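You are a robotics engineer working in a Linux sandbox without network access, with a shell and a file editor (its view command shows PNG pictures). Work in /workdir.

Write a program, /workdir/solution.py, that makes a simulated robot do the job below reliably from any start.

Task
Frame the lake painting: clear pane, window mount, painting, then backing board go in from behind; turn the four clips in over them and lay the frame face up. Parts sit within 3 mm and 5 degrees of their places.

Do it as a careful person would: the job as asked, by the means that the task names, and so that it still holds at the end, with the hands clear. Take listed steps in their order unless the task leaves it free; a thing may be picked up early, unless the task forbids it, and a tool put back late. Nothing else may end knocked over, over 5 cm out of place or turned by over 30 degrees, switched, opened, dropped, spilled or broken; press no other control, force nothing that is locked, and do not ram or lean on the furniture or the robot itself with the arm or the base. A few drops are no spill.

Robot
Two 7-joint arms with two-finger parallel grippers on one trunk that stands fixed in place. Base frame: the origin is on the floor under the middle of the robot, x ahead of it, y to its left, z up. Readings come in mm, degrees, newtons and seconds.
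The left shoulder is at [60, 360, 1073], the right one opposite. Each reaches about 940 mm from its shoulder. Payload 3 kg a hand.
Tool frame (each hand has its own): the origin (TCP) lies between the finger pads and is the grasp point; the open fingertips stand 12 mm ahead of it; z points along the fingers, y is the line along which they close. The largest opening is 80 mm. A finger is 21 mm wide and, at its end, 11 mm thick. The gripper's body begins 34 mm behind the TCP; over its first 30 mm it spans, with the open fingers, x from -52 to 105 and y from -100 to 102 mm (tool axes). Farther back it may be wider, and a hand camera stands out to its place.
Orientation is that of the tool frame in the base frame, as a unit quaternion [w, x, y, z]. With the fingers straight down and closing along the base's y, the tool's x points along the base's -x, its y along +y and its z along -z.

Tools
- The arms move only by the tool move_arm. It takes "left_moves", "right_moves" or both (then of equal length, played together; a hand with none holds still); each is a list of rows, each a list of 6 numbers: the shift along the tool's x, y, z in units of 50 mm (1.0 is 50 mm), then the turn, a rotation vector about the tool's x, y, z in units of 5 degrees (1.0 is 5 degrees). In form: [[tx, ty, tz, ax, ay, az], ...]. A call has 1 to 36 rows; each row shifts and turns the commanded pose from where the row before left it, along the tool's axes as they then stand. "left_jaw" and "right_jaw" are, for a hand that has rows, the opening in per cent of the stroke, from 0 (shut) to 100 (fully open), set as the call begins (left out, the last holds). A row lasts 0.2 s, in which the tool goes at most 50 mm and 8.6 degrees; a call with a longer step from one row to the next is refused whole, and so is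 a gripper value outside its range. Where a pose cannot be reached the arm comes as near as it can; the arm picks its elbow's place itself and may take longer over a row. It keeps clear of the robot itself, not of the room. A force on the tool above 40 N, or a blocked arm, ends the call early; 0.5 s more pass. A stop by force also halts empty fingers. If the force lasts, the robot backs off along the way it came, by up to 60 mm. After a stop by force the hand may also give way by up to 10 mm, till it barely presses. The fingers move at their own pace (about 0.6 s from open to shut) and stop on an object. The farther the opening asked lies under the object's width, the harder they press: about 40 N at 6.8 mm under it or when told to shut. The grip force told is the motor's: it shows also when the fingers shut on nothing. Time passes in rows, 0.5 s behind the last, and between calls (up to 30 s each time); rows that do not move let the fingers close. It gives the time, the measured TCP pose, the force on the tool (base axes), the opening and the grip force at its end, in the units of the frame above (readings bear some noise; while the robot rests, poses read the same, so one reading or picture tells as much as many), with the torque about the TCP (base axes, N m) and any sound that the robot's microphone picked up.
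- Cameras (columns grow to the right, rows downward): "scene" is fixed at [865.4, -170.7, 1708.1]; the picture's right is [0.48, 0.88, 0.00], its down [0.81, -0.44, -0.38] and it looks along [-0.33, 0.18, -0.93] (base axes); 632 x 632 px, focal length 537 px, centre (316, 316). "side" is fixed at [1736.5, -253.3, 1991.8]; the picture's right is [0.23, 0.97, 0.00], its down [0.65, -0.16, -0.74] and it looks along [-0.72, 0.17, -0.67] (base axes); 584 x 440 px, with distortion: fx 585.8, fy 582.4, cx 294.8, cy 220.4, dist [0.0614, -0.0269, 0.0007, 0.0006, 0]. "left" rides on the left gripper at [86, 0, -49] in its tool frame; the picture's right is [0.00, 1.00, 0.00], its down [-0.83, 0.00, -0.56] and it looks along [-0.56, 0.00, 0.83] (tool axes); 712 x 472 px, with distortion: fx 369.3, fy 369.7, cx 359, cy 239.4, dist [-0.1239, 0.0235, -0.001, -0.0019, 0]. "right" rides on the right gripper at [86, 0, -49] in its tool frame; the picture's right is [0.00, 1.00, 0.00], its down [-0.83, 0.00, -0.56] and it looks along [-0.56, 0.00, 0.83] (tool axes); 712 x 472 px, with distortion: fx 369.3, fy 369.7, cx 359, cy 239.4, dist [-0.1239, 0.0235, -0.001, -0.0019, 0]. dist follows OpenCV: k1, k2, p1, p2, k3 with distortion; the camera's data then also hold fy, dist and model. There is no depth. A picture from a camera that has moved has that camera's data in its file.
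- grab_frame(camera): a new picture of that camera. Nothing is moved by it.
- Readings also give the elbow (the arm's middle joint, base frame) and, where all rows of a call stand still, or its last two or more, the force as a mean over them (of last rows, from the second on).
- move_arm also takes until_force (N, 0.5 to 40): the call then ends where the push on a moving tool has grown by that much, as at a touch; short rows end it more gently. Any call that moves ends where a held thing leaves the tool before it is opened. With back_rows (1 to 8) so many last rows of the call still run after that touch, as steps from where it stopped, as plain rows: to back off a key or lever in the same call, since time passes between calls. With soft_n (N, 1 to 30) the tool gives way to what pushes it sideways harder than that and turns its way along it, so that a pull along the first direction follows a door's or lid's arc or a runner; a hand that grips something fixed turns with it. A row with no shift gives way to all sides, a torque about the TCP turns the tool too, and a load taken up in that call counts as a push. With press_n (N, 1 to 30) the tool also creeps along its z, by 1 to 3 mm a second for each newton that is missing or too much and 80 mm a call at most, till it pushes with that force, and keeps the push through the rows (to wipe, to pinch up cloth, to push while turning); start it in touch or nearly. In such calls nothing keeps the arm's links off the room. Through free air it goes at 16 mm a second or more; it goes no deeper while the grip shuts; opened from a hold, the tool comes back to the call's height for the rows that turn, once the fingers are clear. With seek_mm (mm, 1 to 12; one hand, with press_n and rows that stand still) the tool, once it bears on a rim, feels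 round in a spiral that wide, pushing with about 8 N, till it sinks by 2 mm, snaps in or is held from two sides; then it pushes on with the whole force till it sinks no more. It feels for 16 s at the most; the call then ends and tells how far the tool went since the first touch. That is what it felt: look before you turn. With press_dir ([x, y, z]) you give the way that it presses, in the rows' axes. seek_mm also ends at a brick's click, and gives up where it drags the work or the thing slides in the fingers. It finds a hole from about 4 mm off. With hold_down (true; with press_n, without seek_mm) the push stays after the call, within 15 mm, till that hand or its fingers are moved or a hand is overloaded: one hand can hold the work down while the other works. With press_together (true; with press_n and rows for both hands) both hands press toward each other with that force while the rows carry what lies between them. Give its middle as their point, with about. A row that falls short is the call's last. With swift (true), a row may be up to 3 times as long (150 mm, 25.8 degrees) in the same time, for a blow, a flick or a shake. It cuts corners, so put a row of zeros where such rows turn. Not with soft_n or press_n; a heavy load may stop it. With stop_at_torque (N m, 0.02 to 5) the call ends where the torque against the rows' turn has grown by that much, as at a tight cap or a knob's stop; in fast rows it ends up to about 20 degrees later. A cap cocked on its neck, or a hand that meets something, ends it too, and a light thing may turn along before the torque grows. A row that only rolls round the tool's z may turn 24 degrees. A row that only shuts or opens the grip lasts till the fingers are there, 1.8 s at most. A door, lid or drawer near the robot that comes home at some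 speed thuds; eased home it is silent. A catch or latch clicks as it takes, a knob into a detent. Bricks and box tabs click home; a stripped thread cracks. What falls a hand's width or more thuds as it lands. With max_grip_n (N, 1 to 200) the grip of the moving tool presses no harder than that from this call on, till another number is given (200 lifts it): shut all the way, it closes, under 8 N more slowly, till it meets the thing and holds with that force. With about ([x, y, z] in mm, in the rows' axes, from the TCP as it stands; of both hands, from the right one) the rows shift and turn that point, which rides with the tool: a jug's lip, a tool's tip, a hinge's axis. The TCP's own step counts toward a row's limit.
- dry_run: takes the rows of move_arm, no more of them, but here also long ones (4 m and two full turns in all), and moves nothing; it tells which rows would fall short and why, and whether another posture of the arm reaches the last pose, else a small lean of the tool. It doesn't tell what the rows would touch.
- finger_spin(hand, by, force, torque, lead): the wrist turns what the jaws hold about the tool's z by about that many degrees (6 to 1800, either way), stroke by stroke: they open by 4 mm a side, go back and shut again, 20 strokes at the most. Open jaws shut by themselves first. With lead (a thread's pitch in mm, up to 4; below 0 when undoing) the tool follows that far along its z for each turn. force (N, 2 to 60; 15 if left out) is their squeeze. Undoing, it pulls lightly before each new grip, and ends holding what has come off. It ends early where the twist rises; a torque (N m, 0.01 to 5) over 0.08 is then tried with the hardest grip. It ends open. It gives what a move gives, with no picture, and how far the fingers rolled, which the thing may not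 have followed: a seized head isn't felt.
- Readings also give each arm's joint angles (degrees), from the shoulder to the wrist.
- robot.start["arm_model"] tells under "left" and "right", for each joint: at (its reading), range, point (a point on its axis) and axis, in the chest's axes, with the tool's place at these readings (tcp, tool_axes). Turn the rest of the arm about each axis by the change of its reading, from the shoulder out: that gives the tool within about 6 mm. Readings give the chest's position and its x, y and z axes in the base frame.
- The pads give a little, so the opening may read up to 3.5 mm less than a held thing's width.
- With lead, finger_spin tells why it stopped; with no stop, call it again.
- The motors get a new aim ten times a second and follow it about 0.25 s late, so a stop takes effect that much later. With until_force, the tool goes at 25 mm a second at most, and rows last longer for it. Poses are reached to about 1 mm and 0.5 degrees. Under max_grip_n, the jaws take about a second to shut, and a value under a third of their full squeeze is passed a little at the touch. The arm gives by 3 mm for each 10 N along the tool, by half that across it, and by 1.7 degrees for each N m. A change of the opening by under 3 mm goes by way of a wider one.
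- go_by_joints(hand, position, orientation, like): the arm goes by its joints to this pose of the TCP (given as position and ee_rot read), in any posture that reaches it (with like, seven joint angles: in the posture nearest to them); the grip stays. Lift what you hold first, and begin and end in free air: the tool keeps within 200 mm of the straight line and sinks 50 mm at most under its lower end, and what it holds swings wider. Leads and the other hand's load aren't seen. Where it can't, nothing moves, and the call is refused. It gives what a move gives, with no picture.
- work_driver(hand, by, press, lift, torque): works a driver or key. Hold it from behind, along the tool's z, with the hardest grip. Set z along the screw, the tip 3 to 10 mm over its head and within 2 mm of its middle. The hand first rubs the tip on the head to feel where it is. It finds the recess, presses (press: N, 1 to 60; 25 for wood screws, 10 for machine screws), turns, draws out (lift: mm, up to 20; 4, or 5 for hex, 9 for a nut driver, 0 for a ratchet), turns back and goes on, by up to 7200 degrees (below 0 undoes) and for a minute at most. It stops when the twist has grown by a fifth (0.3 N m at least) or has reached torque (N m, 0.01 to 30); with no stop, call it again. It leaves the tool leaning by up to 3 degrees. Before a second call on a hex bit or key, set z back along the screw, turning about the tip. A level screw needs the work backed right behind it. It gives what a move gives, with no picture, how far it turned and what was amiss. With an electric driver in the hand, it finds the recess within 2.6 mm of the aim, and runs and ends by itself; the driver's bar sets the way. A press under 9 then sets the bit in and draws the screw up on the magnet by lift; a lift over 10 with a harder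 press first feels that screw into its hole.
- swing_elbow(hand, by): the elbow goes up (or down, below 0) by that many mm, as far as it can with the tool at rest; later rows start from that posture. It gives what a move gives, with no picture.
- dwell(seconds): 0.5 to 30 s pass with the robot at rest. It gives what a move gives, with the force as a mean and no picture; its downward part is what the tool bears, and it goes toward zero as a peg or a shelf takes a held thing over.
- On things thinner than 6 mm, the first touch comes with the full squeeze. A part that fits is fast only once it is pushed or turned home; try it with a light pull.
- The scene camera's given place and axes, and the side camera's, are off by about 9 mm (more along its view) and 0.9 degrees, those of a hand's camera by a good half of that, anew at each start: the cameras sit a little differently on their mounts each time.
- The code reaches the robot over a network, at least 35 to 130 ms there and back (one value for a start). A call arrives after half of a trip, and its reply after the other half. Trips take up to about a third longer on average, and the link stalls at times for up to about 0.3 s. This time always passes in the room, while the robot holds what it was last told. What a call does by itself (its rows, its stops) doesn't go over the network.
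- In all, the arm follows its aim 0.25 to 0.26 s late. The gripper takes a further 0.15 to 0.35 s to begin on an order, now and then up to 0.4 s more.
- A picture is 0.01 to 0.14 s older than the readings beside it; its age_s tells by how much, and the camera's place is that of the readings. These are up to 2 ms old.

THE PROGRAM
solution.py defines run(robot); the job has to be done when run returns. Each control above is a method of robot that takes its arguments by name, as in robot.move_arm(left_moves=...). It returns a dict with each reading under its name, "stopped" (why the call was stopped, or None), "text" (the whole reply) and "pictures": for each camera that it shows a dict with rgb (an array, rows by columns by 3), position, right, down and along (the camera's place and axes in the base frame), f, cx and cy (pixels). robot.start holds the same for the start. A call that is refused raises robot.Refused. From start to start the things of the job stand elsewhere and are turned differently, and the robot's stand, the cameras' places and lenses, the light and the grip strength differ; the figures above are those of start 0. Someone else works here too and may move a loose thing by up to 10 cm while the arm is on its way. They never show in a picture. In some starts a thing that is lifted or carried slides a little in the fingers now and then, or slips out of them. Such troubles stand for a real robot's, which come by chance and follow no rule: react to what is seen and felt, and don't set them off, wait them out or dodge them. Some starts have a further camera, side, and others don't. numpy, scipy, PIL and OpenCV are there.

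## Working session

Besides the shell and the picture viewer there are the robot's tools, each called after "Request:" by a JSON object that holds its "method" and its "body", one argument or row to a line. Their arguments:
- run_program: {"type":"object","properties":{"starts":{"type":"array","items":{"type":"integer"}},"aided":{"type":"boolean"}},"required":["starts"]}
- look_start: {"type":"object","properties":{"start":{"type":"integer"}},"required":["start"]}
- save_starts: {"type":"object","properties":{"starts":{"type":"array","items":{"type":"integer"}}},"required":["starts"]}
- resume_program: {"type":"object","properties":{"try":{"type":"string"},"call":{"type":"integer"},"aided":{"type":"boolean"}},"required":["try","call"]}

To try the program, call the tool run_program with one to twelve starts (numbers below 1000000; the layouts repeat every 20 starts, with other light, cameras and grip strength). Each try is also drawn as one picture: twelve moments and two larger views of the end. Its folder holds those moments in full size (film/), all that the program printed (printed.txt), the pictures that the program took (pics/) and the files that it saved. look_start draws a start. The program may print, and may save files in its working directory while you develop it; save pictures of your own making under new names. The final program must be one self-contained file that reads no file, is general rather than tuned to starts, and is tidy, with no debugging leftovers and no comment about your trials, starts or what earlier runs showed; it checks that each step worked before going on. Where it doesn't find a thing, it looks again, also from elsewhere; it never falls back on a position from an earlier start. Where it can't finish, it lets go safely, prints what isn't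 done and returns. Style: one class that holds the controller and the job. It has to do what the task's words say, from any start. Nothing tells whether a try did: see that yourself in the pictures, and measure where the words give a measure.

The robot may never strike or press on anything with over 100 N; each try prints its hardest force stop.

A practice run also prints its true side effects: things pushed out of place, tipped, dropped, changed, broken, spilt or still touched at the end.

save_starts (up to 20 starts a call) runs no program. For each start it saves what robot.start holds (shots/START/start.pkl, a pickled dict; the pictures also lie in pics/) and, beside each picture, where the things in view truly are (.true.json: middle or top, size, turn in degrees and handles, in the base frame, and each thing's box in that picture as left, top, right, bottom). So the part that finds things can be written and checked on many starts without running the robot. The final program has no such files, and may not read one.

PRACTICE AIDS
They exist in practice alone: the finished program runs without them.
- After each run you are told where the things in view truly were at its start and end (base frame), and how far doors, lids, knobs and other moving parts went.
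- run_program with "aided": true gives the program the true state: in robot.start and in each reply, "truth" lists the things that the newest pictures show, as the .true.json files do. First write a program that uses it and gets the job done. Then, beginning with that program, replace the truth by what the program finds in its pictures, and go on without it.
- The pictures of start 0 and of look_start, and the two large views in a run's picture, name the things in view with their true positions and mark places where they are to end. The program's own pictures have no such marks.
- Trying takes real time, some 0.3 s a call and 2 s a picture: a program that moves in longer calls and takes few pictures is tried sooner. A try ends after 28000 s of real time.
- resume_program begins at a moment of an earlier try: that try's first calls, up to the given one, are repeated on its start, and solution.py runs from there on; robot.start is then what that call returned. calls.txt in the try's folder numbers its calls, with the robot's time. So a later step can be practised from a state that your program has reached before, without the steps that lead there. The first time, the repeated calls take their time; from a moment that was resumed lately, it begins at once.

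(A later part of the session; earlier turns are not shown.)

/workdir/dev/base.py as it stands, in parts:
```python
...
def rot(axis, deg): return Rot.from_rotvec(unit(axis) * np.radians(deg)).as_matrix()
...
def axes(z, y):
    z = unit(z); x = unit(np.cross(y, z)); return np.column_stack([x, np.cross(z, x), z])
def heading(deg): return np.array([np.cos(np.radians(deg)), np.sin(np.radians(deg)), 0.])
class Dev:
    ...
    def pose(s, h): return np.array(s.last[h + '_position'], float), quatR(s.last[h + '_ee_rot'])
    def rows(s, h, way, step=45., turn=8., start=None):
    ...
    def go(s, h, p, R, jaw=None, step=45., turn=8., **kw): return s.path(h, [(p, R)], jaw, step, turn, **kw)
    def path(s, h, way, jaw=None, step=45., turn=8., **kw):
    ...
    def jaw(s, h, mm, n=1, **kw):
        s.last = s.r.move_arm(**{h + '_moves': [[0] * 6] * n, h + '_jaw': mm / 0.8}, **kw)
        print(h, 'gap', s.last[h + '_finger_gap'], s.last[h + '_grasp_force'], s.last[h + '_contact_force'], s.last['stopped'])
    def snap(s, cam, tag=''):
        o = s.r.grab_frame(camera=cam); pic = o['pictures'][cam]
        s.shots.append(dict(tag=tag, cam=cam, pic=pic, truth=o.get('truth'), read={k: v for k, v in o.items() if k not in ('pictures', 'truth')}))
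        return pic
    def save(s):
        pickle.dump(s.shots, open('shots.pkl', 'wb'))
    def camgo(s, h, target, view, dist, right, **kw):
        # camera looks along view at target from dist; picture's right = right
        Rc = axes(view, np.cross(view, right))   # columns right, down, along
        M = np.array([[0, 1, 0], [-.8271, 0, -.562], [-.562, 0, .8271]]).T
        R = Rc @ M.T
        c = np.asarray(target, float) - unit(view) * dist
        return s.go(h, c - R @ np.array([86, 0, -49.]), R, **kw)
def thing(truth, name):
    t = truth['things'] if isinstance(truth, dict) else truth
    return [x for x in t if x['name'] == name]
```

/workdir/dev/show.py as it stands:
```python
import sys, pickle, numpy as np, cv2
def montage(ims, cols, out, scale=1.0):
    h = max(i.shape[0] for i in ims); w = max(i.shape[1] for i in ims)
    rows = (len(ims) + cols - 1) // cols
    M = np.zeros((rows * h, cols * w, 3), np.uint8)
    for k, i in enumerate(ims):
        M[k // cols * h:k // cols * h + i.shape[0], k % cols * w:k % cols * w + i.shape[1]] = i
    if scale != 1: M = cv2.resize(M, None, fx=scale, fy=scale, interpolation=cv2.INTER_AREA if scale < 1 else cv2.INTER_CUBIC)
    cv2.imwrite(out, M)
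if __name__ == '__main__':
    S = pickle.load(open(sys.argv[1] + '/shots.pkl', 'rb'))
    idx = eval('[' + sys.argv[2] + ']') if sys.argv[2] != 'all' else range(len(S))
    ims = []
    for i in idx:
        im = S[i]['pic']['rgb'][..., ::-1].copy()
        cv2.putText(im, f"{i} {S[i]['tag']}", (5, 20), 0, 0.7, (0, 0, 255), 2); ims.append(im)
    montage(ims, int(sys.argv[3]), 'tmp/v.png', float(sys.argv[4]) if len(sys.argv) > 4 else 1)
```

View /workdir/tmp/v.png

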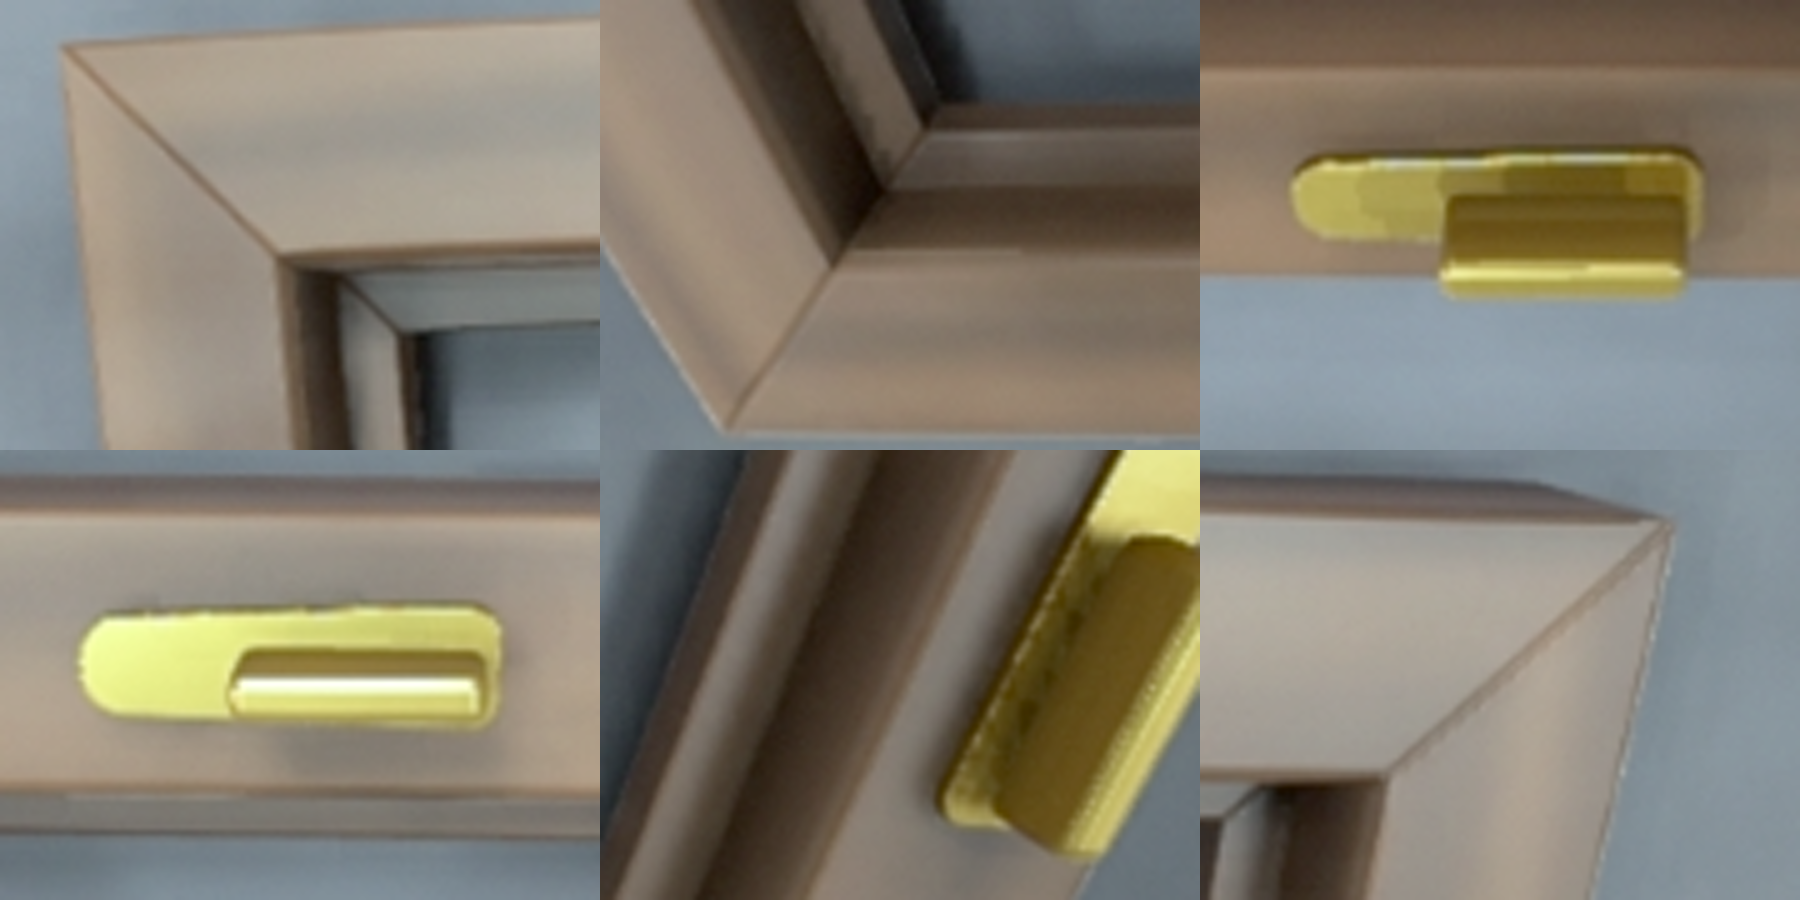

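```bash
cd /workdir; cat > dev/vis0.py <<'EOF'
import numpy as np, cv2, pickle
from scipy.spatial.transform import Rotation as Rot
from scipy.optimize import least_squares
from scipy.ndimage import map_coordinates, gaussian_filter
np.set_printoptions(precision=2, suppress=True, linewidth=150)
def proj(pic, P, corr=np.zeros(6)):
    R = np.array([pic['right'], pic['down'], pic['along']], float)
    X = (np.asarray(P, float) - pic['position']) @ R.T
    X = (X - corr[3:]) @ Rot.from_rotvec(np.radians(corr[:3])).as_matrix()
    x, y = X[..., 0] / X[..., 2], X[..., 1] / X[..., 2]
    k1, k2, p1, p2, k3 = pic.get('dist', np.zeros(5))
    r2 = x * x + y * y; k = 1 + r2 * (k1 + r2 * (k2 + r2 * k3))
    xd = x * k + 2 * p1 * x * y + p2 * (r2 + 2 * x * x); yd = y * k + p1 * (r2 + 2 * y * y) + 2 * p2 * x * y
    return np.stack([pic['f'] * xd + pic['cx'], pic.get('fy', pic['f']) * yd + pic['cy']], -1)
def world(pose, L):
    c, s = np.cos(np.radians(pose[3])), np.sin(np.radians(pose[3]))
    return np.asarray(L, float) @ np.array([[c, s, 0], [-s, c, 0], [0, 0, 1]]) + pose[:3]
def sample(img, uv):
    return np.stack([map_coordinates(img[..., k], [uv[..., 1], uv[..., 0]], order=1, mode='nearest') for k in range(img.shape[2])], -1)
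EOF
cat > tmp/m1.py <<'EOF'
import sys; sys.path.insert(0,'dev')
from vis0 import *
S=pickle.load(open('runs/002_start0/shots.pkl','rb'))
pics=[S[i]['pic'] for i in [0,1,2,3,4,5,7]]
a,b=111,85.5
x=np.r_[673,25,760,-45,np.zeros(6)]
def sil(pic,x):
    # silhouette edges
    cam=world(np.r_[0,0,0,-x[3]],pic['position']-x[:3])
    L=[];T=[];N=[]
    for n,h,l in [((1,0),a,b),((-1,0),a,b),((0,1),b,a),((0,-1),b,a)]:
        n=np.r_[n,0.];t=np.cross([0,0,1],n)
        z=0 if cam@n>h else 18
        for s in np.linspace(-l+6,l-6,30):
            L.append(n*h+t*s+[0,0,z]);T.append(t);N.append(n)
    return np.array(L),np.array(T),np.array(N)
for it,rng in enumerate([25,12,5,3,3]):
    obs=[]
    for pic in pics:
        im=gaussian_filter(pic['rgb'].astype(float),(0.7,0.7,0)); red=((im[...,0]-im[...,2])/(im.sum(2)+30))[...,None]
        L,T,N=sil(pic,x)
        uv=proj(pic,world(x,L),x[4:]); t=proj(pic,world(x,L+T),x[4:])-uv; t/=np.linalg.norm(t,axis=1)[:,None]
        n=np.c_[-t[:,1],t[:,0]]; n*=np.sign(((proj(pic,world(x,L+N),x[4:])-uv)*n).sum(1))[:,None]
        s=np.arange(-rng,rng+.01,.25)
        v=sample(red,uv[:,None]+n[:,None]*s[None,:,None])[...,0]
        g=-np.gradient(v,axis=1); k=g.argmax(1)
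        ok=(g.max(1)>0.004)&(uv[:,0]>5)&(uv[:,0]<705)&(uv[:,1]>5)&(uv[:,1]<335)
        obs.append((pic,L[ok],n[ok],(uv+n*s[k][:,None])[ok]))
    def res(x): return np.concatenate([((proj(p,world(x,L),x[4:])-q)*n).sum(1) for p,L,n,q in obs]+[x[4:7]/0.5*0.3,x[7:]/5*0.3])
    r=least_squares(res,x,loss='cauchy',f_scale=max(0.5,rng/6)); x=r.x
    print(x,np.median(abs(r.fun)),len(r.fun))
pickle.dump(x,open('tmp/x.pkl','wb'))
# profiles: for each side and picture, gradient as function of angle -> accumulate in (d,z) plane
from show import montage
outs=[]
for n,h,l in [((1,0),a,b),((-1,0),a,b),((0,1),b,a),((0,-1),b,a)]:
    n=np.r_[n,0.];t=np.cross([0,0,1],n)
    row=[]
    for pic in pics[1:5]:
        cam=world(np.r_[0,0,0,-x[3]],pic['position']-x[:3])
        d=np.arange(-45,15,0.1); s=np.r_[np.linspace(-l+35,-22,30),np.linspace(22,l-35,30)]
        L=(h+d)[:,None,None]*n+s[None,:,None]*t+[0,0,18]
        uv=proj(pic,world(x,L),x[4:]); ok=((uv[...,0]>2)&(uv[...,0]<709)&(uv[...,1]>2)&(uv[...,1]<335)).all(0)
        if ok.sum()<5: continue
        v=np.log(sample(pic['rgb'].astype(float),uv[:,ok]).mean(1)+10)
        g=np.linalg.norm(np.gradient(gaussian_filter(v,(1.5,0)),axis=0),axis=1)*10
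        pk=[i for i in range(1,len(g)-1) if g[i]>g[i-1] and g[i]>g[i+1] and g[i]>0.07]
        print(n[:2],'cam d,z',np.array([cam@n-h,cam[2]-18]),' '.join(f'{d[i]:.1f}({g[i]:.2f})' for i in pk))
EOF
python3 tmp/m1.py
```

```text
[634.44  63.74 762.51 -45.07  -0.14  -0.15  -0.33  57.08   4.71  -4.91] 0.678386990113492 557
[639.89  58.6  762.94 -45.07  -0.14  -0.17  -0.35  49.66   5.03  -5.2 ] 0.5732102323636538 593
[646.7   52.28 763.36 -45.06  -0.15  -0.18  -0.36  40.46   5.44  -5.41] 0.49786505220237653 590
[650.06  49.06 763.47 -45.03  -0.17  -0.17  -0.38  35.76   5.52  -5.46] 0.5014374153077522 589
[650.65  48.46 763.47 -45.03  -0.17  -0.16  -0.37  34.9    5.52  -5.47] 0.5048969704660559 589
[1. 0.] cam d,z [-75.82 169.73] -35.6(0.86) -34.3(0.65) -33.1(0.87) -32.2(0.21) -31.3(1.66) -25.8(1.14) -24.2(0.31) -23.5(0.31) -21.5(0.53) -19.9(0.88) -0.4(0.26)
[1. 0.] cam d,z [-78.87 103.23] -40.2(0.86) -36.9(1.29) -36.1(0.22) -35.4(0.09) -34.1(1.68) -29.9(0.58) -28.5(1.39) -27.5(0.23) -24.8(0.24) -23.8(0.28) -22.3(0.67) -20.1(0.89) -0.7(0.23) 0.0(0.34)
[1. 0.] cam d,z [-79.79  87.93] -41.6(0.47) -37.6(0.52) -34.7(0.87) -30.7(0.35) -28.9(0.49) -21.8(0.54) -19.3(0.45) -0.2(0.15) 0.8(0.59) 5.6(0.08)
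[1. 0.] cam d,z [-78.48 116.73] -39.3(1.00) -37.3(0.62) -36.2(1.52) -35.3(0.13) -33.7(1.68) -29.5(0.65) -28.1(1.08) -26.7(0.18) -24.1(0.31) -22.5(0.85) -20.2(0.74) -0.4(0.34) 10.5(0.21) 11.1(0.20)
[-1.  0.] cam d,z [-146.18  169.73] -37.2(0.23) -35.2(0.16) -32.9(0.43) -31.5(1.25) -29.9(0.16) -28.0(0.42) -26.0(0.63) -24.1(0.28) -21.7(0.49) -20.0(0.62) -0.9(0.45) 0.2(0.22)
[-1.  0.] cam d,z [-143.13  103.23] -41.0(0.24) -39.1(0.20) -37.9(0.19) -37.3(0.19) -36.8(0.18) -35.9(0.31) -34.5(0.12) -33.5(1.35) -30.2(0.35) -27.9(1.01) -26.5(0.24) -25.8(0.23) -24.8(0.20) -21.9(0.57) -19.9(0.65) -10.0(0.07) -6.4(0.07) -0.5(0.27) 0.3(0.84)
[-1.  0.] cam d,z [-142.21   87.93] -41.8(0.24) -39.2(0.23) -36.8(0.23) -34.4(0.66) -30.8(0.26) -28.6(0.48) -25.4(0.13) -21.8(0.42) -19.7(0.27) -9.6(0.08) -7.7(0.10) -0.5(0.38) 0.5(0.38)
[-1.  0.] cam d,z [-143.52  116.73] -40.0(0.30) -36.6(0.29) -34.9(0.38) -33.0(1.20) -29.8(0.48) -27.6(0.54) -24.1(0.18) -21.7(0.51) -20.0(0.84) -1.0(0.16) -0.4(0.37) 0.2(0.23)
[0. 1.] cam d,z [-118.94  103.23] -43.6(0.18) -41.8(0.29) -39.6(0.16) -38.5(0.31) -36.1(1.10) -35.1(0.17) -33.5(0.14) -32.9(0.14) -30.6(0.68) -28.9(0.08) -26.6(0.15) -23.9(0.51) -22.9(0.43) -21.8(0.09) -2.2(0.53) -1.4(0.30)
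[ 0. -1.] cam d,z [-30.21 169.73] -34.4(0.14) -33.2(0.12) -30.7(0.09) -29.5(0.08) -27.7(0.49) -27.0(1.08) -23.8(0.11) -22.1(0.87) -21.5(0.25) -21.0(0.21) -19.7(0.94) -0.6(0.51) 0.1(0.30) 6.1(0.08)
[ 0. -1.] cam d,z [81.87 87.93] -18.4(0.24) 0.6(0.13) 1.9(0.81) 5.1(0.10) 6.7(0.09) 8.8(0.08) 13.1(0.64) 14.5(0.27)
[ 0. -1.] cam d,z [ 26.22 116.73] -29.2(0.08) -26.5(0.11) -25.5(0.12) -23.1(0.57) -22.5(0.76) -19.9(0.30) -19.0(0.75) 0.3(0.94) 1.6(0.28) 2.9(0.82) 4.3(0.16) 5.6(0.08) 8.1(0.14)
```

```bash
cd /workdir
cat > dev/e2.py <<'EOF'
def run(robot):
    d = Dev(robot)
    fr = thing(robot.start['truth'], 'picture frame')[0]
    c = np.array(fr['centre']); u = heading(fr['yaw'] + 180); n = np.cross(u, Z)
    p, R = d.pose('left'); d.go('left', p + [-100, 200, 50], R)
    h = 'right'
    def rep(tag, tgt):
        p, R = d.pose(h); print(tag, p - tgt[0], np.degrees(Rot.from_matrix(R.T @ tgt[1]).as_rotvec()), d.last[h + '_contact_force'], d.last['clock'])
    for k, tgt in enumerate([(c + 150 * Z, axes(-Z + n, n)), (c + 100 * Z - 40 * n, axes(-Z, u))]):
        d.go(h, *tgt)
        for i in range(3):
            d.last = robot.move_arm(right_moves=[[0] * 6]); rep('zero', tgt)
        d.last = robot.dwell(seconds=1); rep('dwell', tgt)
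        for i in range(4):
            d.last = robot.move_arm(right_moves=d.rows(h, [tgt])); rep('corr', tgt)
        for i in range(4):
            d.last = robot.move_arm(right_moves=[[0.3 / 50, 0, 0, 0, 0, 0]]); rep('step .3', tgt)
        for i in range(3):
            d.last = robot.move_arm(right_moves=[[0, 0, 5 / 50, 0, 0, 0]] * 2); rep('step 10', tgt)
    # calibration views
    for a, dist, tilt in [(0, 220, .3), (-60, 230, .2), (-100, 240, .1), (50, 240, .3), (0, 170, 1.0)]:
        d.camgo(h, c, -Z + tilt * n, dist, rot(Z, a) @ u); d.last = robot.move_arm(right_moves=[[0] * 6]); d.snap(h, f'cal{a}')
    # finger pictures
    d.jaw(h, 0); d.snap(h, 'shut')
    print(robot.dry_run(right_moves=d.rows(h, [(c - 230 * n, axes(n, Z))], 1000, 90)))
    d.go(h, c + 200 * Z, axes(-Z, n), jaw=30)
    d.jaw(h, 30)
    d.camgo('left', c + 225 * Z, -u - 0.25 * Z, 230, -n) ; d.snap('left', 'fingers')
    d.save()
EOF
cat dev/base.py dev/e2.py > solution.py
```

```text
(no output)
```

Request:
{"method": "run_program", "body": {
  "starts": [0],
  "aided": true
}}

```text
start 0: the program ran to its end; ended at 60 s after 55 calls; force stops 0; side effects: art lake is still touched; picture: runs/003_start0/film.png
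truly, at the start (base frame, mm): picture frame middle [673.0, 25.0, 769.0], turned -45.0 degrees; clear pane middle [491.0, 190.0, 829.0], turned -43.0 degrees; window mount middle [813.0, -158.0, 829.0], turned -44.0 degrees; lake painting middle [521.0, 223.0, 829.0], turned -43.0 degrees; backing board middle [843.0, -126.0, 829.0], turned -44.0 degrees; kitchen scale tare button middle [650.0, 289.0, 779.0], slid to -0.0 (shut 0.0, open 2.0); slotted block middle [503.0, 204.0, 771.0], turned -43.0 degrees; kitchen scale middle [672.0, 389.0, 769.0], turned -45.0 degrees; sponge middle [728.0, 271.0, 776.0]; left frame clip middle [599.0, 93.0, 782.0], turned to 0.0 degrees (shut 0.0, open 90.0); front frame clip middle [723.0, 81.0, 782.0], turned to 0.0 degrees (shut 0.0, open 90.0); back frame clip middle [623.0, -31.0, 782.0], turned to 0.0 degrees (shut 0.0, open 90.0); eraser middle [810.0, 202.0, 766.0], turned -20.0 degrees; water mister trigger middle [807.0, 603.0, 940.0], turned to -0.0 degrees (shut 0.0, open 20.0); water mister middle [799.0, 573.0, 872.0], turned -105.0 degrees; right frame clip middle [747.0, -43.0, 782.0], turned to 0.0 degrees (shut 0.0, open 90.0)
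truly, at the end (base frame, mm): picture frame middle [673.0, 25.0, 769.0], turned -45.0 degrees; clear pane middle [489.0, 172.0, 830.0], turned -34.0 degrees; window mount middle [813.0, -158.0, 829.0], turned -44.0 degrees; lake painting middle [517.0, 196.0, 829.0], turned -34.0 degrees; backing board middle [843.0, -126.0, 829.0], turned -44.0 degrees; front frame clip middle [723.0, 81.0, 782.0], turned to 0.0 degrees (shut 0.0, open 90.0); back frame clip middle [623.0, -31.0, 782.0], turned to 0.0 degrees (shut 0.0, open 90.0); left frame clip middle [599.0, 93.0, 782.0], turned to 0.0 degrees (shut 0.0, open 90.0); right frame clip middle [747.0, -43.0, 782.0], turned to 0.0 degrees (shut 0.0, open 90.0); slotted block middle [504.0, 188.0, 771.0], turned -34.0 degrees; kitchen scale tare button middle [650.0, 289.0, 779.0], slid to -0.0 (shut 0.0, open 2.0); steel ruler middle [863.0, 71.0, 761.0], turned -43.0 degrees; sponge middle [728.0, 271.0, 776.0]; eraser middle [810.0, 202.0, 766.0], turned -20.0 degrees; slotted block middle [826.0, -144.0, 771.0], turned -44.0 degrees; pencil middle [909.0, 88.0, 763.0], turned -48.0 degrees
truly, parts that move: kitchen scale tare button slides from 0 (shut) to 2 (open) mm: -0 at the start, -0 to -0 on the way, -0 at the end; left frame clip turns from 0 (shut) to 90 (open) degrees: 0 at the start, 0 to 0 on the way, 0 at the end; front frame clip turns from 0 (shut) to 90 (open) degrees: 0 at the start, 0 to 0 on the way, 0 at the end; back frame clip turns from 0 (shut) to 90 (open) degrees: 0 at the start, 0 to 0 on the way, 0 at the end; water mister trigger turns from 0 (shut) to 20 (open) degrees: -0 at the start, -0 to -0 on the way, -0 at the end; right frame clip turns from 0 (shut) to 90 (open) degrees: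 0 at the start, 0 to 0 on the way, 0 at the end
29.0], 'size': [178.0, 127.0, 2.0], 'yaw': -44.0, 'tilt': 86, 'foot_top_z': [766.0, 893.0]}, {'name': 'lake painting', 'centre': [521.0, 223.0, 829.0], 'size': [178.0, 127.0, 2.0], 'yaw': -43.0, 'tilt': 86, 'foot_top_z': [766.0, 893.0]}, {'name': 'backing board', 'centre': [843.0, -126.0, 829.0], 'size': [178.0, 127.0, 3.0], 'yaw': -44.0, 'tilt': 87, 'foot_top_z': [766.0, 893.0]}, {'name': 'back frame clip', 'centre': [623.0, -31.0, 782.0], 'moves': 'turns', 'axis': [0.0, 0.0, 1.0], 'pivot': [620.0, -28.0, 778.0], 'now': 0.0, 'shut_open': [0.0, 90.0]}, {'name': 'front frame clip', 'centre': [723.0, 81.0, 782.0], 'moves': 'turns', 'axis': [0.0, 0.0, 1.0], 'pivot': [726.0, 78.0, 778.0], 'now': 0.0, 'shut_open': [0.0, 90.0]}, {'name': 'left frame clip', 'centre': [599.0, 93.0, 782.0], 'moves': 'turns', 'axis': [0.0, 0.0, 1.0], 'pivot': [602.0, 96.0, 778.0], 'now': 0.0, 'shut_open': [0.0, 90.0]}, {'name': 'right frame clip', 'centre': [747.0, -43.0, 782.0], 'moves': 'turns', 'axis': [0.0, 0.0, 1.0], 'pivot': [744.0, -46.0, 778.0], 'now': 0.0, 'shut_open': [0.0, 90.0]}, {'name': 'steel ruler', 'centre': [863.0, 71.0, 761.0], 'size': [315.0, 30.0, 2.0], 'yaw': -43.0, 'tilt': 0, 'foot_top_z': [760.0, 762.0]}, {'name': 'slotted block', 'centre': [826.0, -144.0, 771.0], 'size': [130.0, 88.0, 22.0], 'yaw': -44.0, 'tilt': 0, 'foot_top_z': [760.0, 782.0]}, {'name': 'slotted block', 'centre': [503.0, 204.0, 771.0], 'size': [130.0, 88.0, 22.0], 'yaw': -43.0, 'tilt': 0, 'foot_top_z': [760.0, 782.0]}, {'name': 'eraser', 'centre': [810.0, 202.0, 766.0], 'size': [62.0, 22.0, 12.0], 'yaw': -20.0, 'tilt': 0, 'foot_top_z': [760.0, 772.0]}, {'name': 'pencil', 'centre': [909.0, 88.0, 763.0], 'size': [173.0, 7.0, 8.0], 'yaw': -48.0, 'tilt': 30, 'foot_top_z':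 [758.0, 768.0]}, {'name': 'sponge', 'centre': [728.0, 271.0, 776.0], 'corners': [[745.0, 322.0, 763.0], [674.0, 268.0, 763.0], [710.0, 221.0, 763.0], [781.0, 274.0, 777.0]], 'top_z': 792.0}, {'name': 'kitchen scale tare button', 'centre': [650.0, 289.0, 779.0], 'handles': [[650.0, 289.0, 781.0]], 'moves': 'slides', 'axis': [0.0, 0.0, -1.0], 'now': -0.0, 'shut_open': [0.0, 2.0]}], 'pictures': {}}
right at [673.2  26.6 968. ] err [ 0.2  1.6 -1. ] [-0.15 -0.06 -0.28] F [0.1, 0.1, -0.2] gap 29.9 None [36.6, 37.5, -5.8, 79.3, 4.0, 63.6, 75.5] []
right gap 29.9 0.1 [0.1, 0.4, 0.7] None
left at [572.2 131.1 991.6] err [3.5  1.8  5.66] [-0.   -0.53 -0.29] F [-1.6, 0.0, -0.3] gap 80.0 None [8.6, 17.7, 4.0, 147.2, 149.0, 97.2, 6.9] []
```

```bash
cd /workdir; cut -c1-420 runs/003_start0/printed.txt | head -48; sed -e "s#runs/002_start0#runs/003_start0#; s#for i in \[0,1,2,3,4,5,7\]#for i in range(5)#; s#pics\[1:5\]#pics#; s#cam=world(np.r_\[0,0,0,-x\[3\]\],pic\['position'\]-x\[:3\])#cam=world(np.r_[0,0,0,-x[3]],pic['position']+x[7:]@np.array([pic['right'],pic['down'],pic['along']])-x[:3])#" tmp/m1.py > tmp/m2.py; python3 tmp/m2.py | cut -c1-220; python3 dev/show.py runs/003_start0 5,6 2
```

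```text
left at [ 475.4  491.1 1100.8] err [-1.2  0.1 -0.6] [-0.11  0.11 -0.  ] F [-0.1, 0.0, -0.1] gap 80.0 None [-5.7, -21.1, -10.8, 136.1, -4.2, 64.7, -13.9] []
right at [673.   26.8 920.1] err [0.  1.8 1.1] [-0.38  0.09 -0.33] F [-0.3, 0.0, 1.2] gap 79.9 None [9.7, 37.3, 31.6, 108.7, 49.1, -9.1, 22.1] []
zero [-0.1  2.3  0.7] [-0.27  0.01 -0.25] [-0.2, -0.2, -0.1] 4.9
zero [0.  2.3 0.7] [-0.27  0.01 -0.25] [-0.7, -0.3, -0.3] 5.7
zero [0.  2.3 0.8] [-0.27  0.01 -0.25] [0.2, 0.4, -0.9] 6.5
dwell [0.  2.3 0.7] [-0.27  0.01 -0.25] [0.4, -0.1, -0.3] 8.0
corr [ 0.2 -1.4  0.1] [ 0.3   0.24 -0.03] [0.1, -1.0, -0.7] 8.8
corr [-0.4  0.1  0.2] [ 0.34 -0.1   0.39] [0.3, -0.3, -0.2] 9.6
corr [-0.1  0.1 -0.9] [-0.29 -0.13 -0.2 ] [0.6, 1.0, -0.4] 10.4
corr [0.  0.2 0.1] [-0.29 -0.13 -0.2 ] [-0.6, -0.6, -0.2] 11.1
step .3 [-0.6 -0.9  0. ] [-0.29 -0.13 -0.2 ] [0.5, 0.0, -0.3] 11.9
step .3 [-0.6 -0.9  0. ] [-0.29 -0.13 -0.2 ] [-0.2, 0.3, -0.3] 12.7
step .3 [-0.6 -0.9  0. ] [-0.29 -0.13 -0.2 ] [0.5, 0.3, -0.4] 13.4
step .3 [-0.6 -0.9  0. ] [-0.29 -0.13 -0.2 ] [0.9, -0.1, -1.2] 14.2
step 10 [ 4.4  4.3 -7.8] [-0.29 -0.13 -0.2 ] [-0.2, -0.1, -0.1] 15.2
step 10 [  9.8   9.3 -14.6] [-0.29 -0.13 -0.2 ] [-0.3, -0.5, -0.3] 16.1
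step 10 [ 14.6  13.3 -21.1] [-0.29 -0.13 -0.2 ] [0.0, -0.5, 0.0] 17.1
right at [644.6  -2.8 868.5] err [-0.12  0.48 -0.5 ] [-0.45  0.19  0.13] F [0.7, -0.3, -0.3] gap 79.9 None [26.6, 37.5, 5.6, 95.2, -5.0, 47.2, -10.6] []
zero [-0.12  0.78 -0.5 ] [-0.39  0.34  0.03] [-0.1, -0.4, 0.0] 21.1
zero [-0.12  0.78 -0.5 ] [-0.39  0.34  0.03] [0.4, 0.0, -0.2] 21.9
zero [-0.12  0.78 -0.5 ] [-0.39  0.34  0.03] [-0.2, -0.1, 0.6] 22.6
dwell [-0.12  0.78 -0.5 ] [-0.39  0.34  0.03] [-0.5, -0.3, -0.3] 24.2
corr [ 0.08  0.28 -0.7 ] [0.17 0.19 0.03] [0.2, 0.1, -0.1] 25.0
corr [0.38 0.08 0.  ] [ 0.03 -0.36  0.03] [0.4, 0.2, -0.1] 25.7
corr [ 0.28 -0.32  0.1 ] [0.11 0.04 0.03] [0.1, -0.5, 0.5] 26.5
corr [ 0.28 -0.22  0.2 ] [0.17 0.19 0.03] [-0.4, 0.1, 0.3] 27.3
step .3 [-0.82 -0.62  0.7 ] [0.17 0.19 0.03] [-0.7, -0.3, 0.2] 28.1
step .3 [-0.52 -0.62  0.9 ] [0.17 0.19 0.03] [0.6, -0.2, -0.2] 28.9
step .3 [-1.12 -1.72  0.9 ] [0.17 0.19 0.03] [-0.5, -0.7, 0.1] 29.6
step .3 [-1.12 -1.62  0.7 ] [0.17 0.19 0.03] [-0.6, 0.5, -0.1] 30.4
step 10 [-0.42 -0.72 -9.  ] [0.17 0.19 0.03] [0.3, -0.5, 0.1] 31.4
step 10 [ -1.12  -1.92 -18.8 ] [0.11 0.04 0.03] [-0.6, 0.2, 0.0] 32.3
step 10 [ -1.02  -1.82 -28.9 ] [0.17 0.19 0.03] [0.1, 0.2, -0.3] 33.3
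right at [675.   28.8 907.4] err [-0.88  0.92  0.26] [-0.14 -0.23  0.07] F [0.5, 0.3, 0.8] gap 79.9 None [31.5, 59.2, 3.9, 47.8, -6.8, 90.4, -10.1] []
right at [696.3  -7.1 910.3] err [ 0.97 -1.3  -1.44] [ 0.37  0.06 -0.23] F [-0.1, 0.1, -0.5] gap 79.9 None [18.6, 57.5, 7.4, 53.2, 18.1, 87.4, 31.8] []
right at [687.3 -21.2 918.2] err [-0.07  0.14 -0.43] [-0.08  0.08 -0.11] F [-0.4, -0.4, 1.0] gap 79.9 None [15.9, 42.0, 6.2, 82.1, 34.8, 65.1, 56.5] []
right at [637.5  37.2 923.1] err [-1.06  0.27  1.08] [-0.   -0.34 -0.05] F [-0.1, -0.7, 0.7] gap 79.9 None [34.9, 39.5, 7.3, 83.5, -33.2, 66.9, -33.1] []
right at [655.4   5.7 857. ] err [ 1.17 -0.53 -0.2 ] [ 0.15  0.2  -0.13] F [0.6, 0.2, 0.2] gap 79.9 None [20.1, 37.8, 12.0, 101.0, -8.0, 31.5, -9.5] []
right gap 0.0 30.7 [0.3, 1.0, 1.0] None
{'stopped': None, 'text': 'every row is in reach', 'every row is in reach': '', 'truth': [{'name': 'picture frame', 'centre': [673.0, 25.0, 769.0], 'size': [222.0, 171.0, 18.0], 'yaw': -45.0, 'tilt': 180, 'foot_top_z': [760.0, 778.0]}, {'name': 'clear pane', 'centre': [491.0, 190.0, 829.0], 'size': [178.0, 127.0, 2.0], 'yaw': -43.0, 'tilt': 86, 'foot_top_z': [766.0, 893.0]}, {'name': 'window mount', 'centre': [813.0,
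right at [673.2  26.6 968. ] err [ 0.2  1.6 -1. ] [-0.15 -0.06 -0.28] F [0.1, 0.1, -0.2] gap 29.9 None [36.6, 37.5, -5.8, 79.3, 4.0, 63.6, 75.5] []
right gap 29.9 0.1 [0.1, 0.4, 0.7] None
left at [572.2 131.1 991.6] err [3.5  1.8  5.66] [-0.   -0.53 -0.29] F [-1.6, 0.0, -0.3] gap 80.0 None [8.6, 17.7, 4.0, 147.2, 149.0, 97.2, 6.9] []
[672.42  24.24 762.02 -45.04   0.05  -0.29  -0.43   2.93   4.59  -4.76] 0.3197795878454263 414
[672.4   24.33 762.25 -45.03   0.11  -0.28  -0.44   2.92   4.97  -4.83] 0.21773636907912042 426
[672.39  24.31 762.33 -45.07   0.12  -0.28  -0.4    2.89   5.03  -4.86] 0.2132680190182926 426
[672.37  24.31 762.4  -45.12   0.14  -0.28  -0.35   2.88   5.08  -4.89] 0.23196628662204305 426
[672.39  24.32 762.32 -45.09   0.12  -0.29  -0.38   2.94   5.    -4.82] 0.24308127712050848 426
[1. 0.] cam d,z [-116.04  206.11] -35.2(0.72) -33.8(0.55) -32.6(0.50) -31.0(1.39) -25.3(1.00) -23.8(0.33) -21.3(0.48) -19.9(0.83) -0.3(0.28)
[1. 0.] cam d,z [-117.92  225.09] -35.2(0.62) -31.0(1.43) -27.1(0.30) -25.2(0.83) -23.6(0.35) -20.2(0.84) -0.6(0.26)
[1. 0.] cam d,z [-112.93  115.73] -39.8(0.59) -36.5(0.59) -35.7(0.14) -34.0(1.18) -29.7(0.32) -28.3(0.82) -26.8(0.11) -24.5(0.20) -22.3(0.58) -20.2(0.58) -1.0(0.19) -0.1(0.38)
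[-1.  0.] cam d,z [-105.96  206.11] -35.5(0.21) -31.8(0.48) -30.6(1.03) -28.8(0.13) -26.8(0.29) -25.1(0.60) -23.4(0.33) -21.3(0.43) -20.0(0.50) -0.7(0.48)
[-1.  0.] cam d,z [-115.13  219.41] -36.7(0.27) -32.3(0.23) -31.0(1.00) -27.6(0.38) -25.9(0.46) -23.8(0.32) -20.2(0.65) -0.9(0.53)
[-1.  0.] cam d,z [-115.64  232.18] -35.9(0.22) -33.8(0.09) -32.0(0.29) -30.7(0.87) -27.1(0.35) -25.5(0.37) -23.7(0.31) -20.2(0.57) -0.9(0.56)
[-1.  0.] cam d,z [-109.07  115.73] -40.4(0.20) -39.5(0.19) -37.6(0.19) -35.7(0.21) -33.4(0.77) -30.0(0.25) -27.9(0.53) -26.2(0.16) -24.7(0.17) -21.9(0.42) -19.9(0.34) -7.9(0.07) -0.7(0.18) 0.1(0.39)
[0. 1.] cam d,z [-126.41  219.41] -34.9(0.21) -32.6(0.67) -31.3(1.09) -27.9(0.11) -25.5(0.91) -20.1(0.67) -14.8(0.08) -0.6(0.17) 0.1(0.16)
[0. 1.] cam d,z [-106.57  232.18] -33.8(0.20) -31.3(0.50) -30.1(0.82) -27.1(0.07) -26.6(0.07) -24.5(0.91) -22.9(0.28) -20.1(0.64) -0.7(0.22) 0.3(0.22)
[0. 1.] cam d,z [-154.35  225.09] -36.5(0.19) -33.8(0.45) -32.3(0.79) -26.3(0.72) -24.0(0.23) -21.4(0.52) -18.8(0.10) -10.8(0.08) -0.3(0.17)
[ 0. -1.] cam d,z [-26.9  206.11] -33.0(0.13) -30.8(0.08) -27.5(0.30) -26.7(0.65) -24.0(0.07) -22.0(0.50) -19.9(0.84) -0.8(0.41) -0.1(0.22)
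[ 0. -1.] cam d,z [-44.59 219.41] -34.4(0.14) -33.1(0.11) -31.0(0.10) -28.2(0.19) -27.3(0.42) -26.1(0.10) -24.7(0.09) -22.7(0.29) -21.9(0.30) -21.2(0.17) -19.9(0.76) -0.6(0.40) 2.7(0.08)
[ 0. -1.] cam d,z [-64.43 232.18] -36.9(0.09) -35.8(0.10) -34.4(0.10) -31.9(0.12) -28.9(0.25) -28.1(0.52) -26.5(0.12) -23.4(0.45) -22.3(0.26) -19.9(0.72) -0.7(0.34) 0.1(0.19)
[ 0. -1.] cam d,z [-16.65 225.09] -32.0(0.11) -31.3(0.11) -30.4(0.10) -27.1(0.27) -26.1(0.52) -21.3(0.58) -19.9(0.86) -0.5(0.46)
```

View /workdir/tmp/v.png

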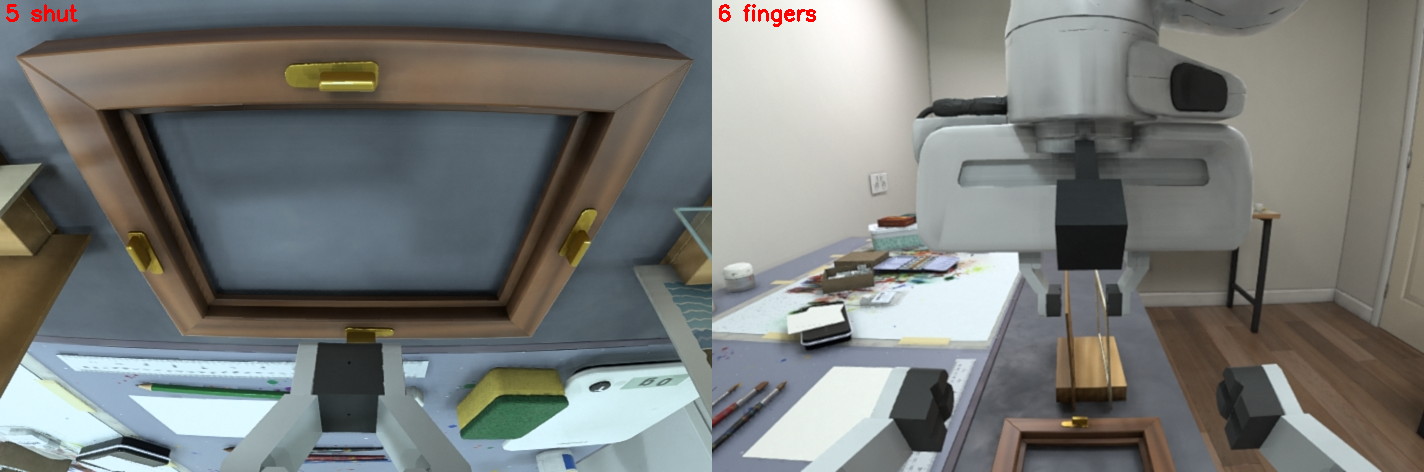

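```bash
cd /workdir
cat > dev/kin.py <<'EOF'
import numpy as np
from scipy.spatial.transform import Rotation as Rot
class Kin:
    def __init__(s, model, chest):
        s.at = np.array(model['at']); s.lim = np.array(model['range']); s.pt = np.array(model['point']) + chest
        s.ax = np.array(model['axis']); s.ax /= np.linalg.norm(s.ax, axis=1)[:, None]
        s.tcp = np.array(model['tcp']) + chest; s.R = np.array(model['tool_axes']).T
        s.K = [np.array([[0, -a[2], a[1]], [a[2], 0, -a[0]], [-a[1], a[0], 0]]) for a in s.ax]
    def fk(s, q):
        R = np.eye(3); t = np.zeros(3); P = []; A = []
        for i in range(7):
            P.append(R @ s.pt[i] + t); A.append(R @ s.ax[i])
            a = np.radians(q[i] - s.at[i]); Q = np.eye(3) + np.sin(a) * s.K[i] + (1 - np.cos(a)) * s.K[i] @ s.K[i]
            t = t + R @ (s.pt[i] - Q @ s.pt[i]); R = R @ Q
        return R @ s.tcp + t, R @ s.R, np.array(P), np.array(A)
    def ik(s, p, R, q, n=60, rest=None):
        q = np.array(q, float); mid = s.lim.mean(1); half = (s.lim[:, 1] - s.lim[:, 0]) / 2
        for k in range(n):
            t, Q, P, A = s.fk(q)
            e = np.r_[p - t, 300 * Rot.from_matrix(R @ Q.T).as_rotvec()]
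            J = np.vstack([np.cross(A, t - P).T, 300 * A.T])
            Ji = J.T @ np.linalg.inv(J @ J.T + 100 * np.eye(6))
            g = -0.15 * ((q - mid) / half) ** 5 * (k < n - 10)
            dq = Ji @ e + g - Ji @ (J @ g)
            dq *= min(1, 0.3 / (abs(dq).max() + 1e-9))
            q = np.clip(q + np.degrees(dq), s.lim[:, 0] + 1, s.lim[:, 1] - 1)
        t, Q, P, A = s.fk(q)
        return q, np.linalg.norm(np.r_[p - t, 300 * Rot.from_matrix(R @ Q.T).as_rotvec()])
EOF
cat > tmp/k1.py <<'EOF'
import sys; sys.path.insert(0,'dev')
from base import *; from kin import *
import os
for i in range(20):
    f=f'shots/{i}/pics/000_scene.true.json'
    if not os.path.exists(f): continue
    T=json.load(open(f)); s=pickle.load(open(f'shots/{i}/start.pkl','rb'))
    K={h:Kin(s['arm_model'][h],np.array(s['chest position'])) for h in ['left','right']}
    fr=thing(T,'picture frame')[0]; c=np.array(fr['centre']); u=heading(fr['yaw']+180); n=np.cross(u,Z)
    print('start',i)
    def rep(h,p,R):
        q,e=K[h].ik(p,R,K[h].at); m=np.minimum(q-K[h].lim[:,0],K[h].lim[:,1]-q)
        return f"{'X%.0f'%e if e>1 else 'ok'} m{m.min():.0f}@{m.argmin()+1} q4={q[3]:.0f}".ljust(18)
    for h in ['left','right']:
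      for sg in [1,-1]:
        out=[]
        for nm in (['clear pane','lake painting'] if h=='left' else ['lake painting','window mount','backing board']):
            t=thing(T,nm)[0]; uu=heading(t['yaw']+180); nn=np.cross(uu,Z)
            out.append(nm[:4]+' '+rep(h,np.array(t['centre'])+56*Z+25*Z-28*sg*uu,axes(-Z,sg*nn)))
        for th in [90,45]:
            z=-(np.sin(np.radians(th))*Z-np.cos(np.radians(th))*n)
            out.append(f'th{th} '+rep(h,c+62*n-z*119-28*sg*u,axes(z,sg*n)))
        out.append('end '+rep(h,c-50*n+50*Z,axes(-Z+n,sg*n)))
        out.append('hor '+rep(h,c-170*n,axes(n,sg*Z)))
        print(' ',h[0],sg,*out)
    if i>=6: break
EOF
python3 tmp/k1.py
```

```text
start 0
  l 1 clea ok m35@4 q4=139    lake ok m38@4 q4=136    th90 ok m52@2 q4=75     th45 ok m52@2 q4=86     end ok m53@2 q4=92     hor ok m24@2 q4=64    
  l -1 clea X162 m1@7 q4=149   lake X178 m1@7 q4=146   th90 X33 m1@7 q4=88     th45 X141 m1@2 q4=101   end X175 m1@2 q4=94    hor X468 m1@2 q4=85   
  r 1 lake ok m30@7 q4=76     wind ok m38@2 q4=47     back X27 m35@2 q4=41    th90 ok m39@2 q4=51     th45 ok m14@6 q4=110    end ok m7@6 q4=118     hor ok m24@5 q4=133   
  r -1 lake ok m51@2 q4=73     wind ok m48@2 q4=65     back ok m30@4 q4=36     th90 ok m41@2 q4=59     th45 ok m9@6 q4=112     end ok m5@6 q4=116     hor X75 m1@5 q4=137   
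start 3
  l 1 clea ok m32@4 q4=142    lake ok m33@4 q4=141    th90 ok m60@2 q4=90     th45 ok m50@2 q4=80     end ok m50@2 q4=85     hor X91 m1@2 q4=28    
  l -1 clea X44 m1@7 q4=145    lake X30 m1@7 q4=145    th90 X93 m1@7 q4=100    th45 X224 m1@2 q4=99    end X256 m1@2 q4=89    hor X440 m1@2 q4=20   
  r 1 lake ok m30@7 q4=112    wind ok m61@2 q4=88     back ok m55@2 q4=76     th90 ok m50@7 q4=101    th45 ok m41@5 q4=124    end ok m30@5 q4=129    hor ok m27@4 q4=147   
  r -1 lake ok m63@4 q4=111    wind ok m67@2 q4=98     back ok m60@2 q4=88     th90 ok m68@2 q4=105    th45 ok m2@6 q4=142     end X8 m1@6 q4=142     hor X56 m1@2 q4=134   
start 4
  l 1 clea ok m39@4 q4=135    lake ok m43@4 q4=131    th90 ok m44@2 q4=61     th45 ok m49@2 q4=81     end ok m51@2 q4=89     hor ok m25@2 q4=67    
  l -1 clea X178 m1@7 q4=145   lake X130 m1@7 q4=141   th90 X30 m1@7 q4=78     th45 X122 m1@2 q4=97    end X158 m1@2 q4=91    hor X467 m1@2 q4=87   
  r 1 lake ok m25@7 q4=54     wind X3 m23@4 q4=29     back X43 m5@4 q4=11     th90 X25 m31@2 q4=38    th45 ok m21@6 q4=94     end ok m41@6 q4=94     hor ok m27@5 q4=125   
  r -1 lake ok m36@2 q4=49     wind ok m39@2 q4=51     back X27 m8@4 q4=14     th90 X17 m33@2 q4=41    th45 ok m17@6 q4=108    end ok m13@6 q4=111    hor X290 m1@2 q4=124  
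start 5
  l 1 clea ok m6@4 q4=168     lake ok m11@4 q4=163    th90 ok m66@2 q4=100    th45 ok m63@2 q4=105    end ok m63@2 q4=110    hor ok m34@2 q4=85    
  l -1 clea ok m4@4 q4=170     lake ok m9@4 q4=165     th90 X2 m1@7 q4=108     th45 X559 m1@7 q4=118   end X542 m1@7 q4=112   hor X394 m1@2 q4=109  
  r 1 lake ok m10@7 q4=113    wind ok m62@7 q4=99     back ok m61@7 q4=87     th90 ok m41@7 q4=85     th45 ok m2@6 q4=129     end X38 m1@6 q4=134    hor ok m25@5 q4=145   
  r -1 lake ok m68@2 q4=105    wind ok m68@4 q4=106    back ok m64@2 q4=95     th90 ok m56@2 q4=86     th45 ok m27@5 q4=117    end ok m20@5 q4=121    hor ok m1@5 q4=149    
start 6
  l 1 clea ok m25@4 q4=149    lake ok m31@4 q4=143    th90 ok m65@2 q4=98     th45 ok m57@2 q4=92     end ok m56@2 q4=97     hor ok m15@2 q4=47    
  l -1 clea ok m10@7 q4=155    lake X12 m1@7 q4=149    th90 X60 m1@7 q4=106    th45 X198 m1@2 q4=108   end X229 m1@2 q4=99    hor X461 m1@2 q4=7    
  r 1 lake ok m10@7 q4=97     wind ok m54@2 q4=77     back ok m49@2 q4=67     th90 ok m40@7 q4=98     th45 ok m33@5 q4=122    end ok m22@5 q4=127    hor ok m27@4 q4=147   
  r -1 lake ok m54@2 q4=86     wind ok m60@2 q4=92     back ok m56@2 q4=84     th90 ok m62@2 q4=101    th45 X19 m1@6 q4=139    end X33 m1@6 q4=141    hor X89 m1@2 q4=139   
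```

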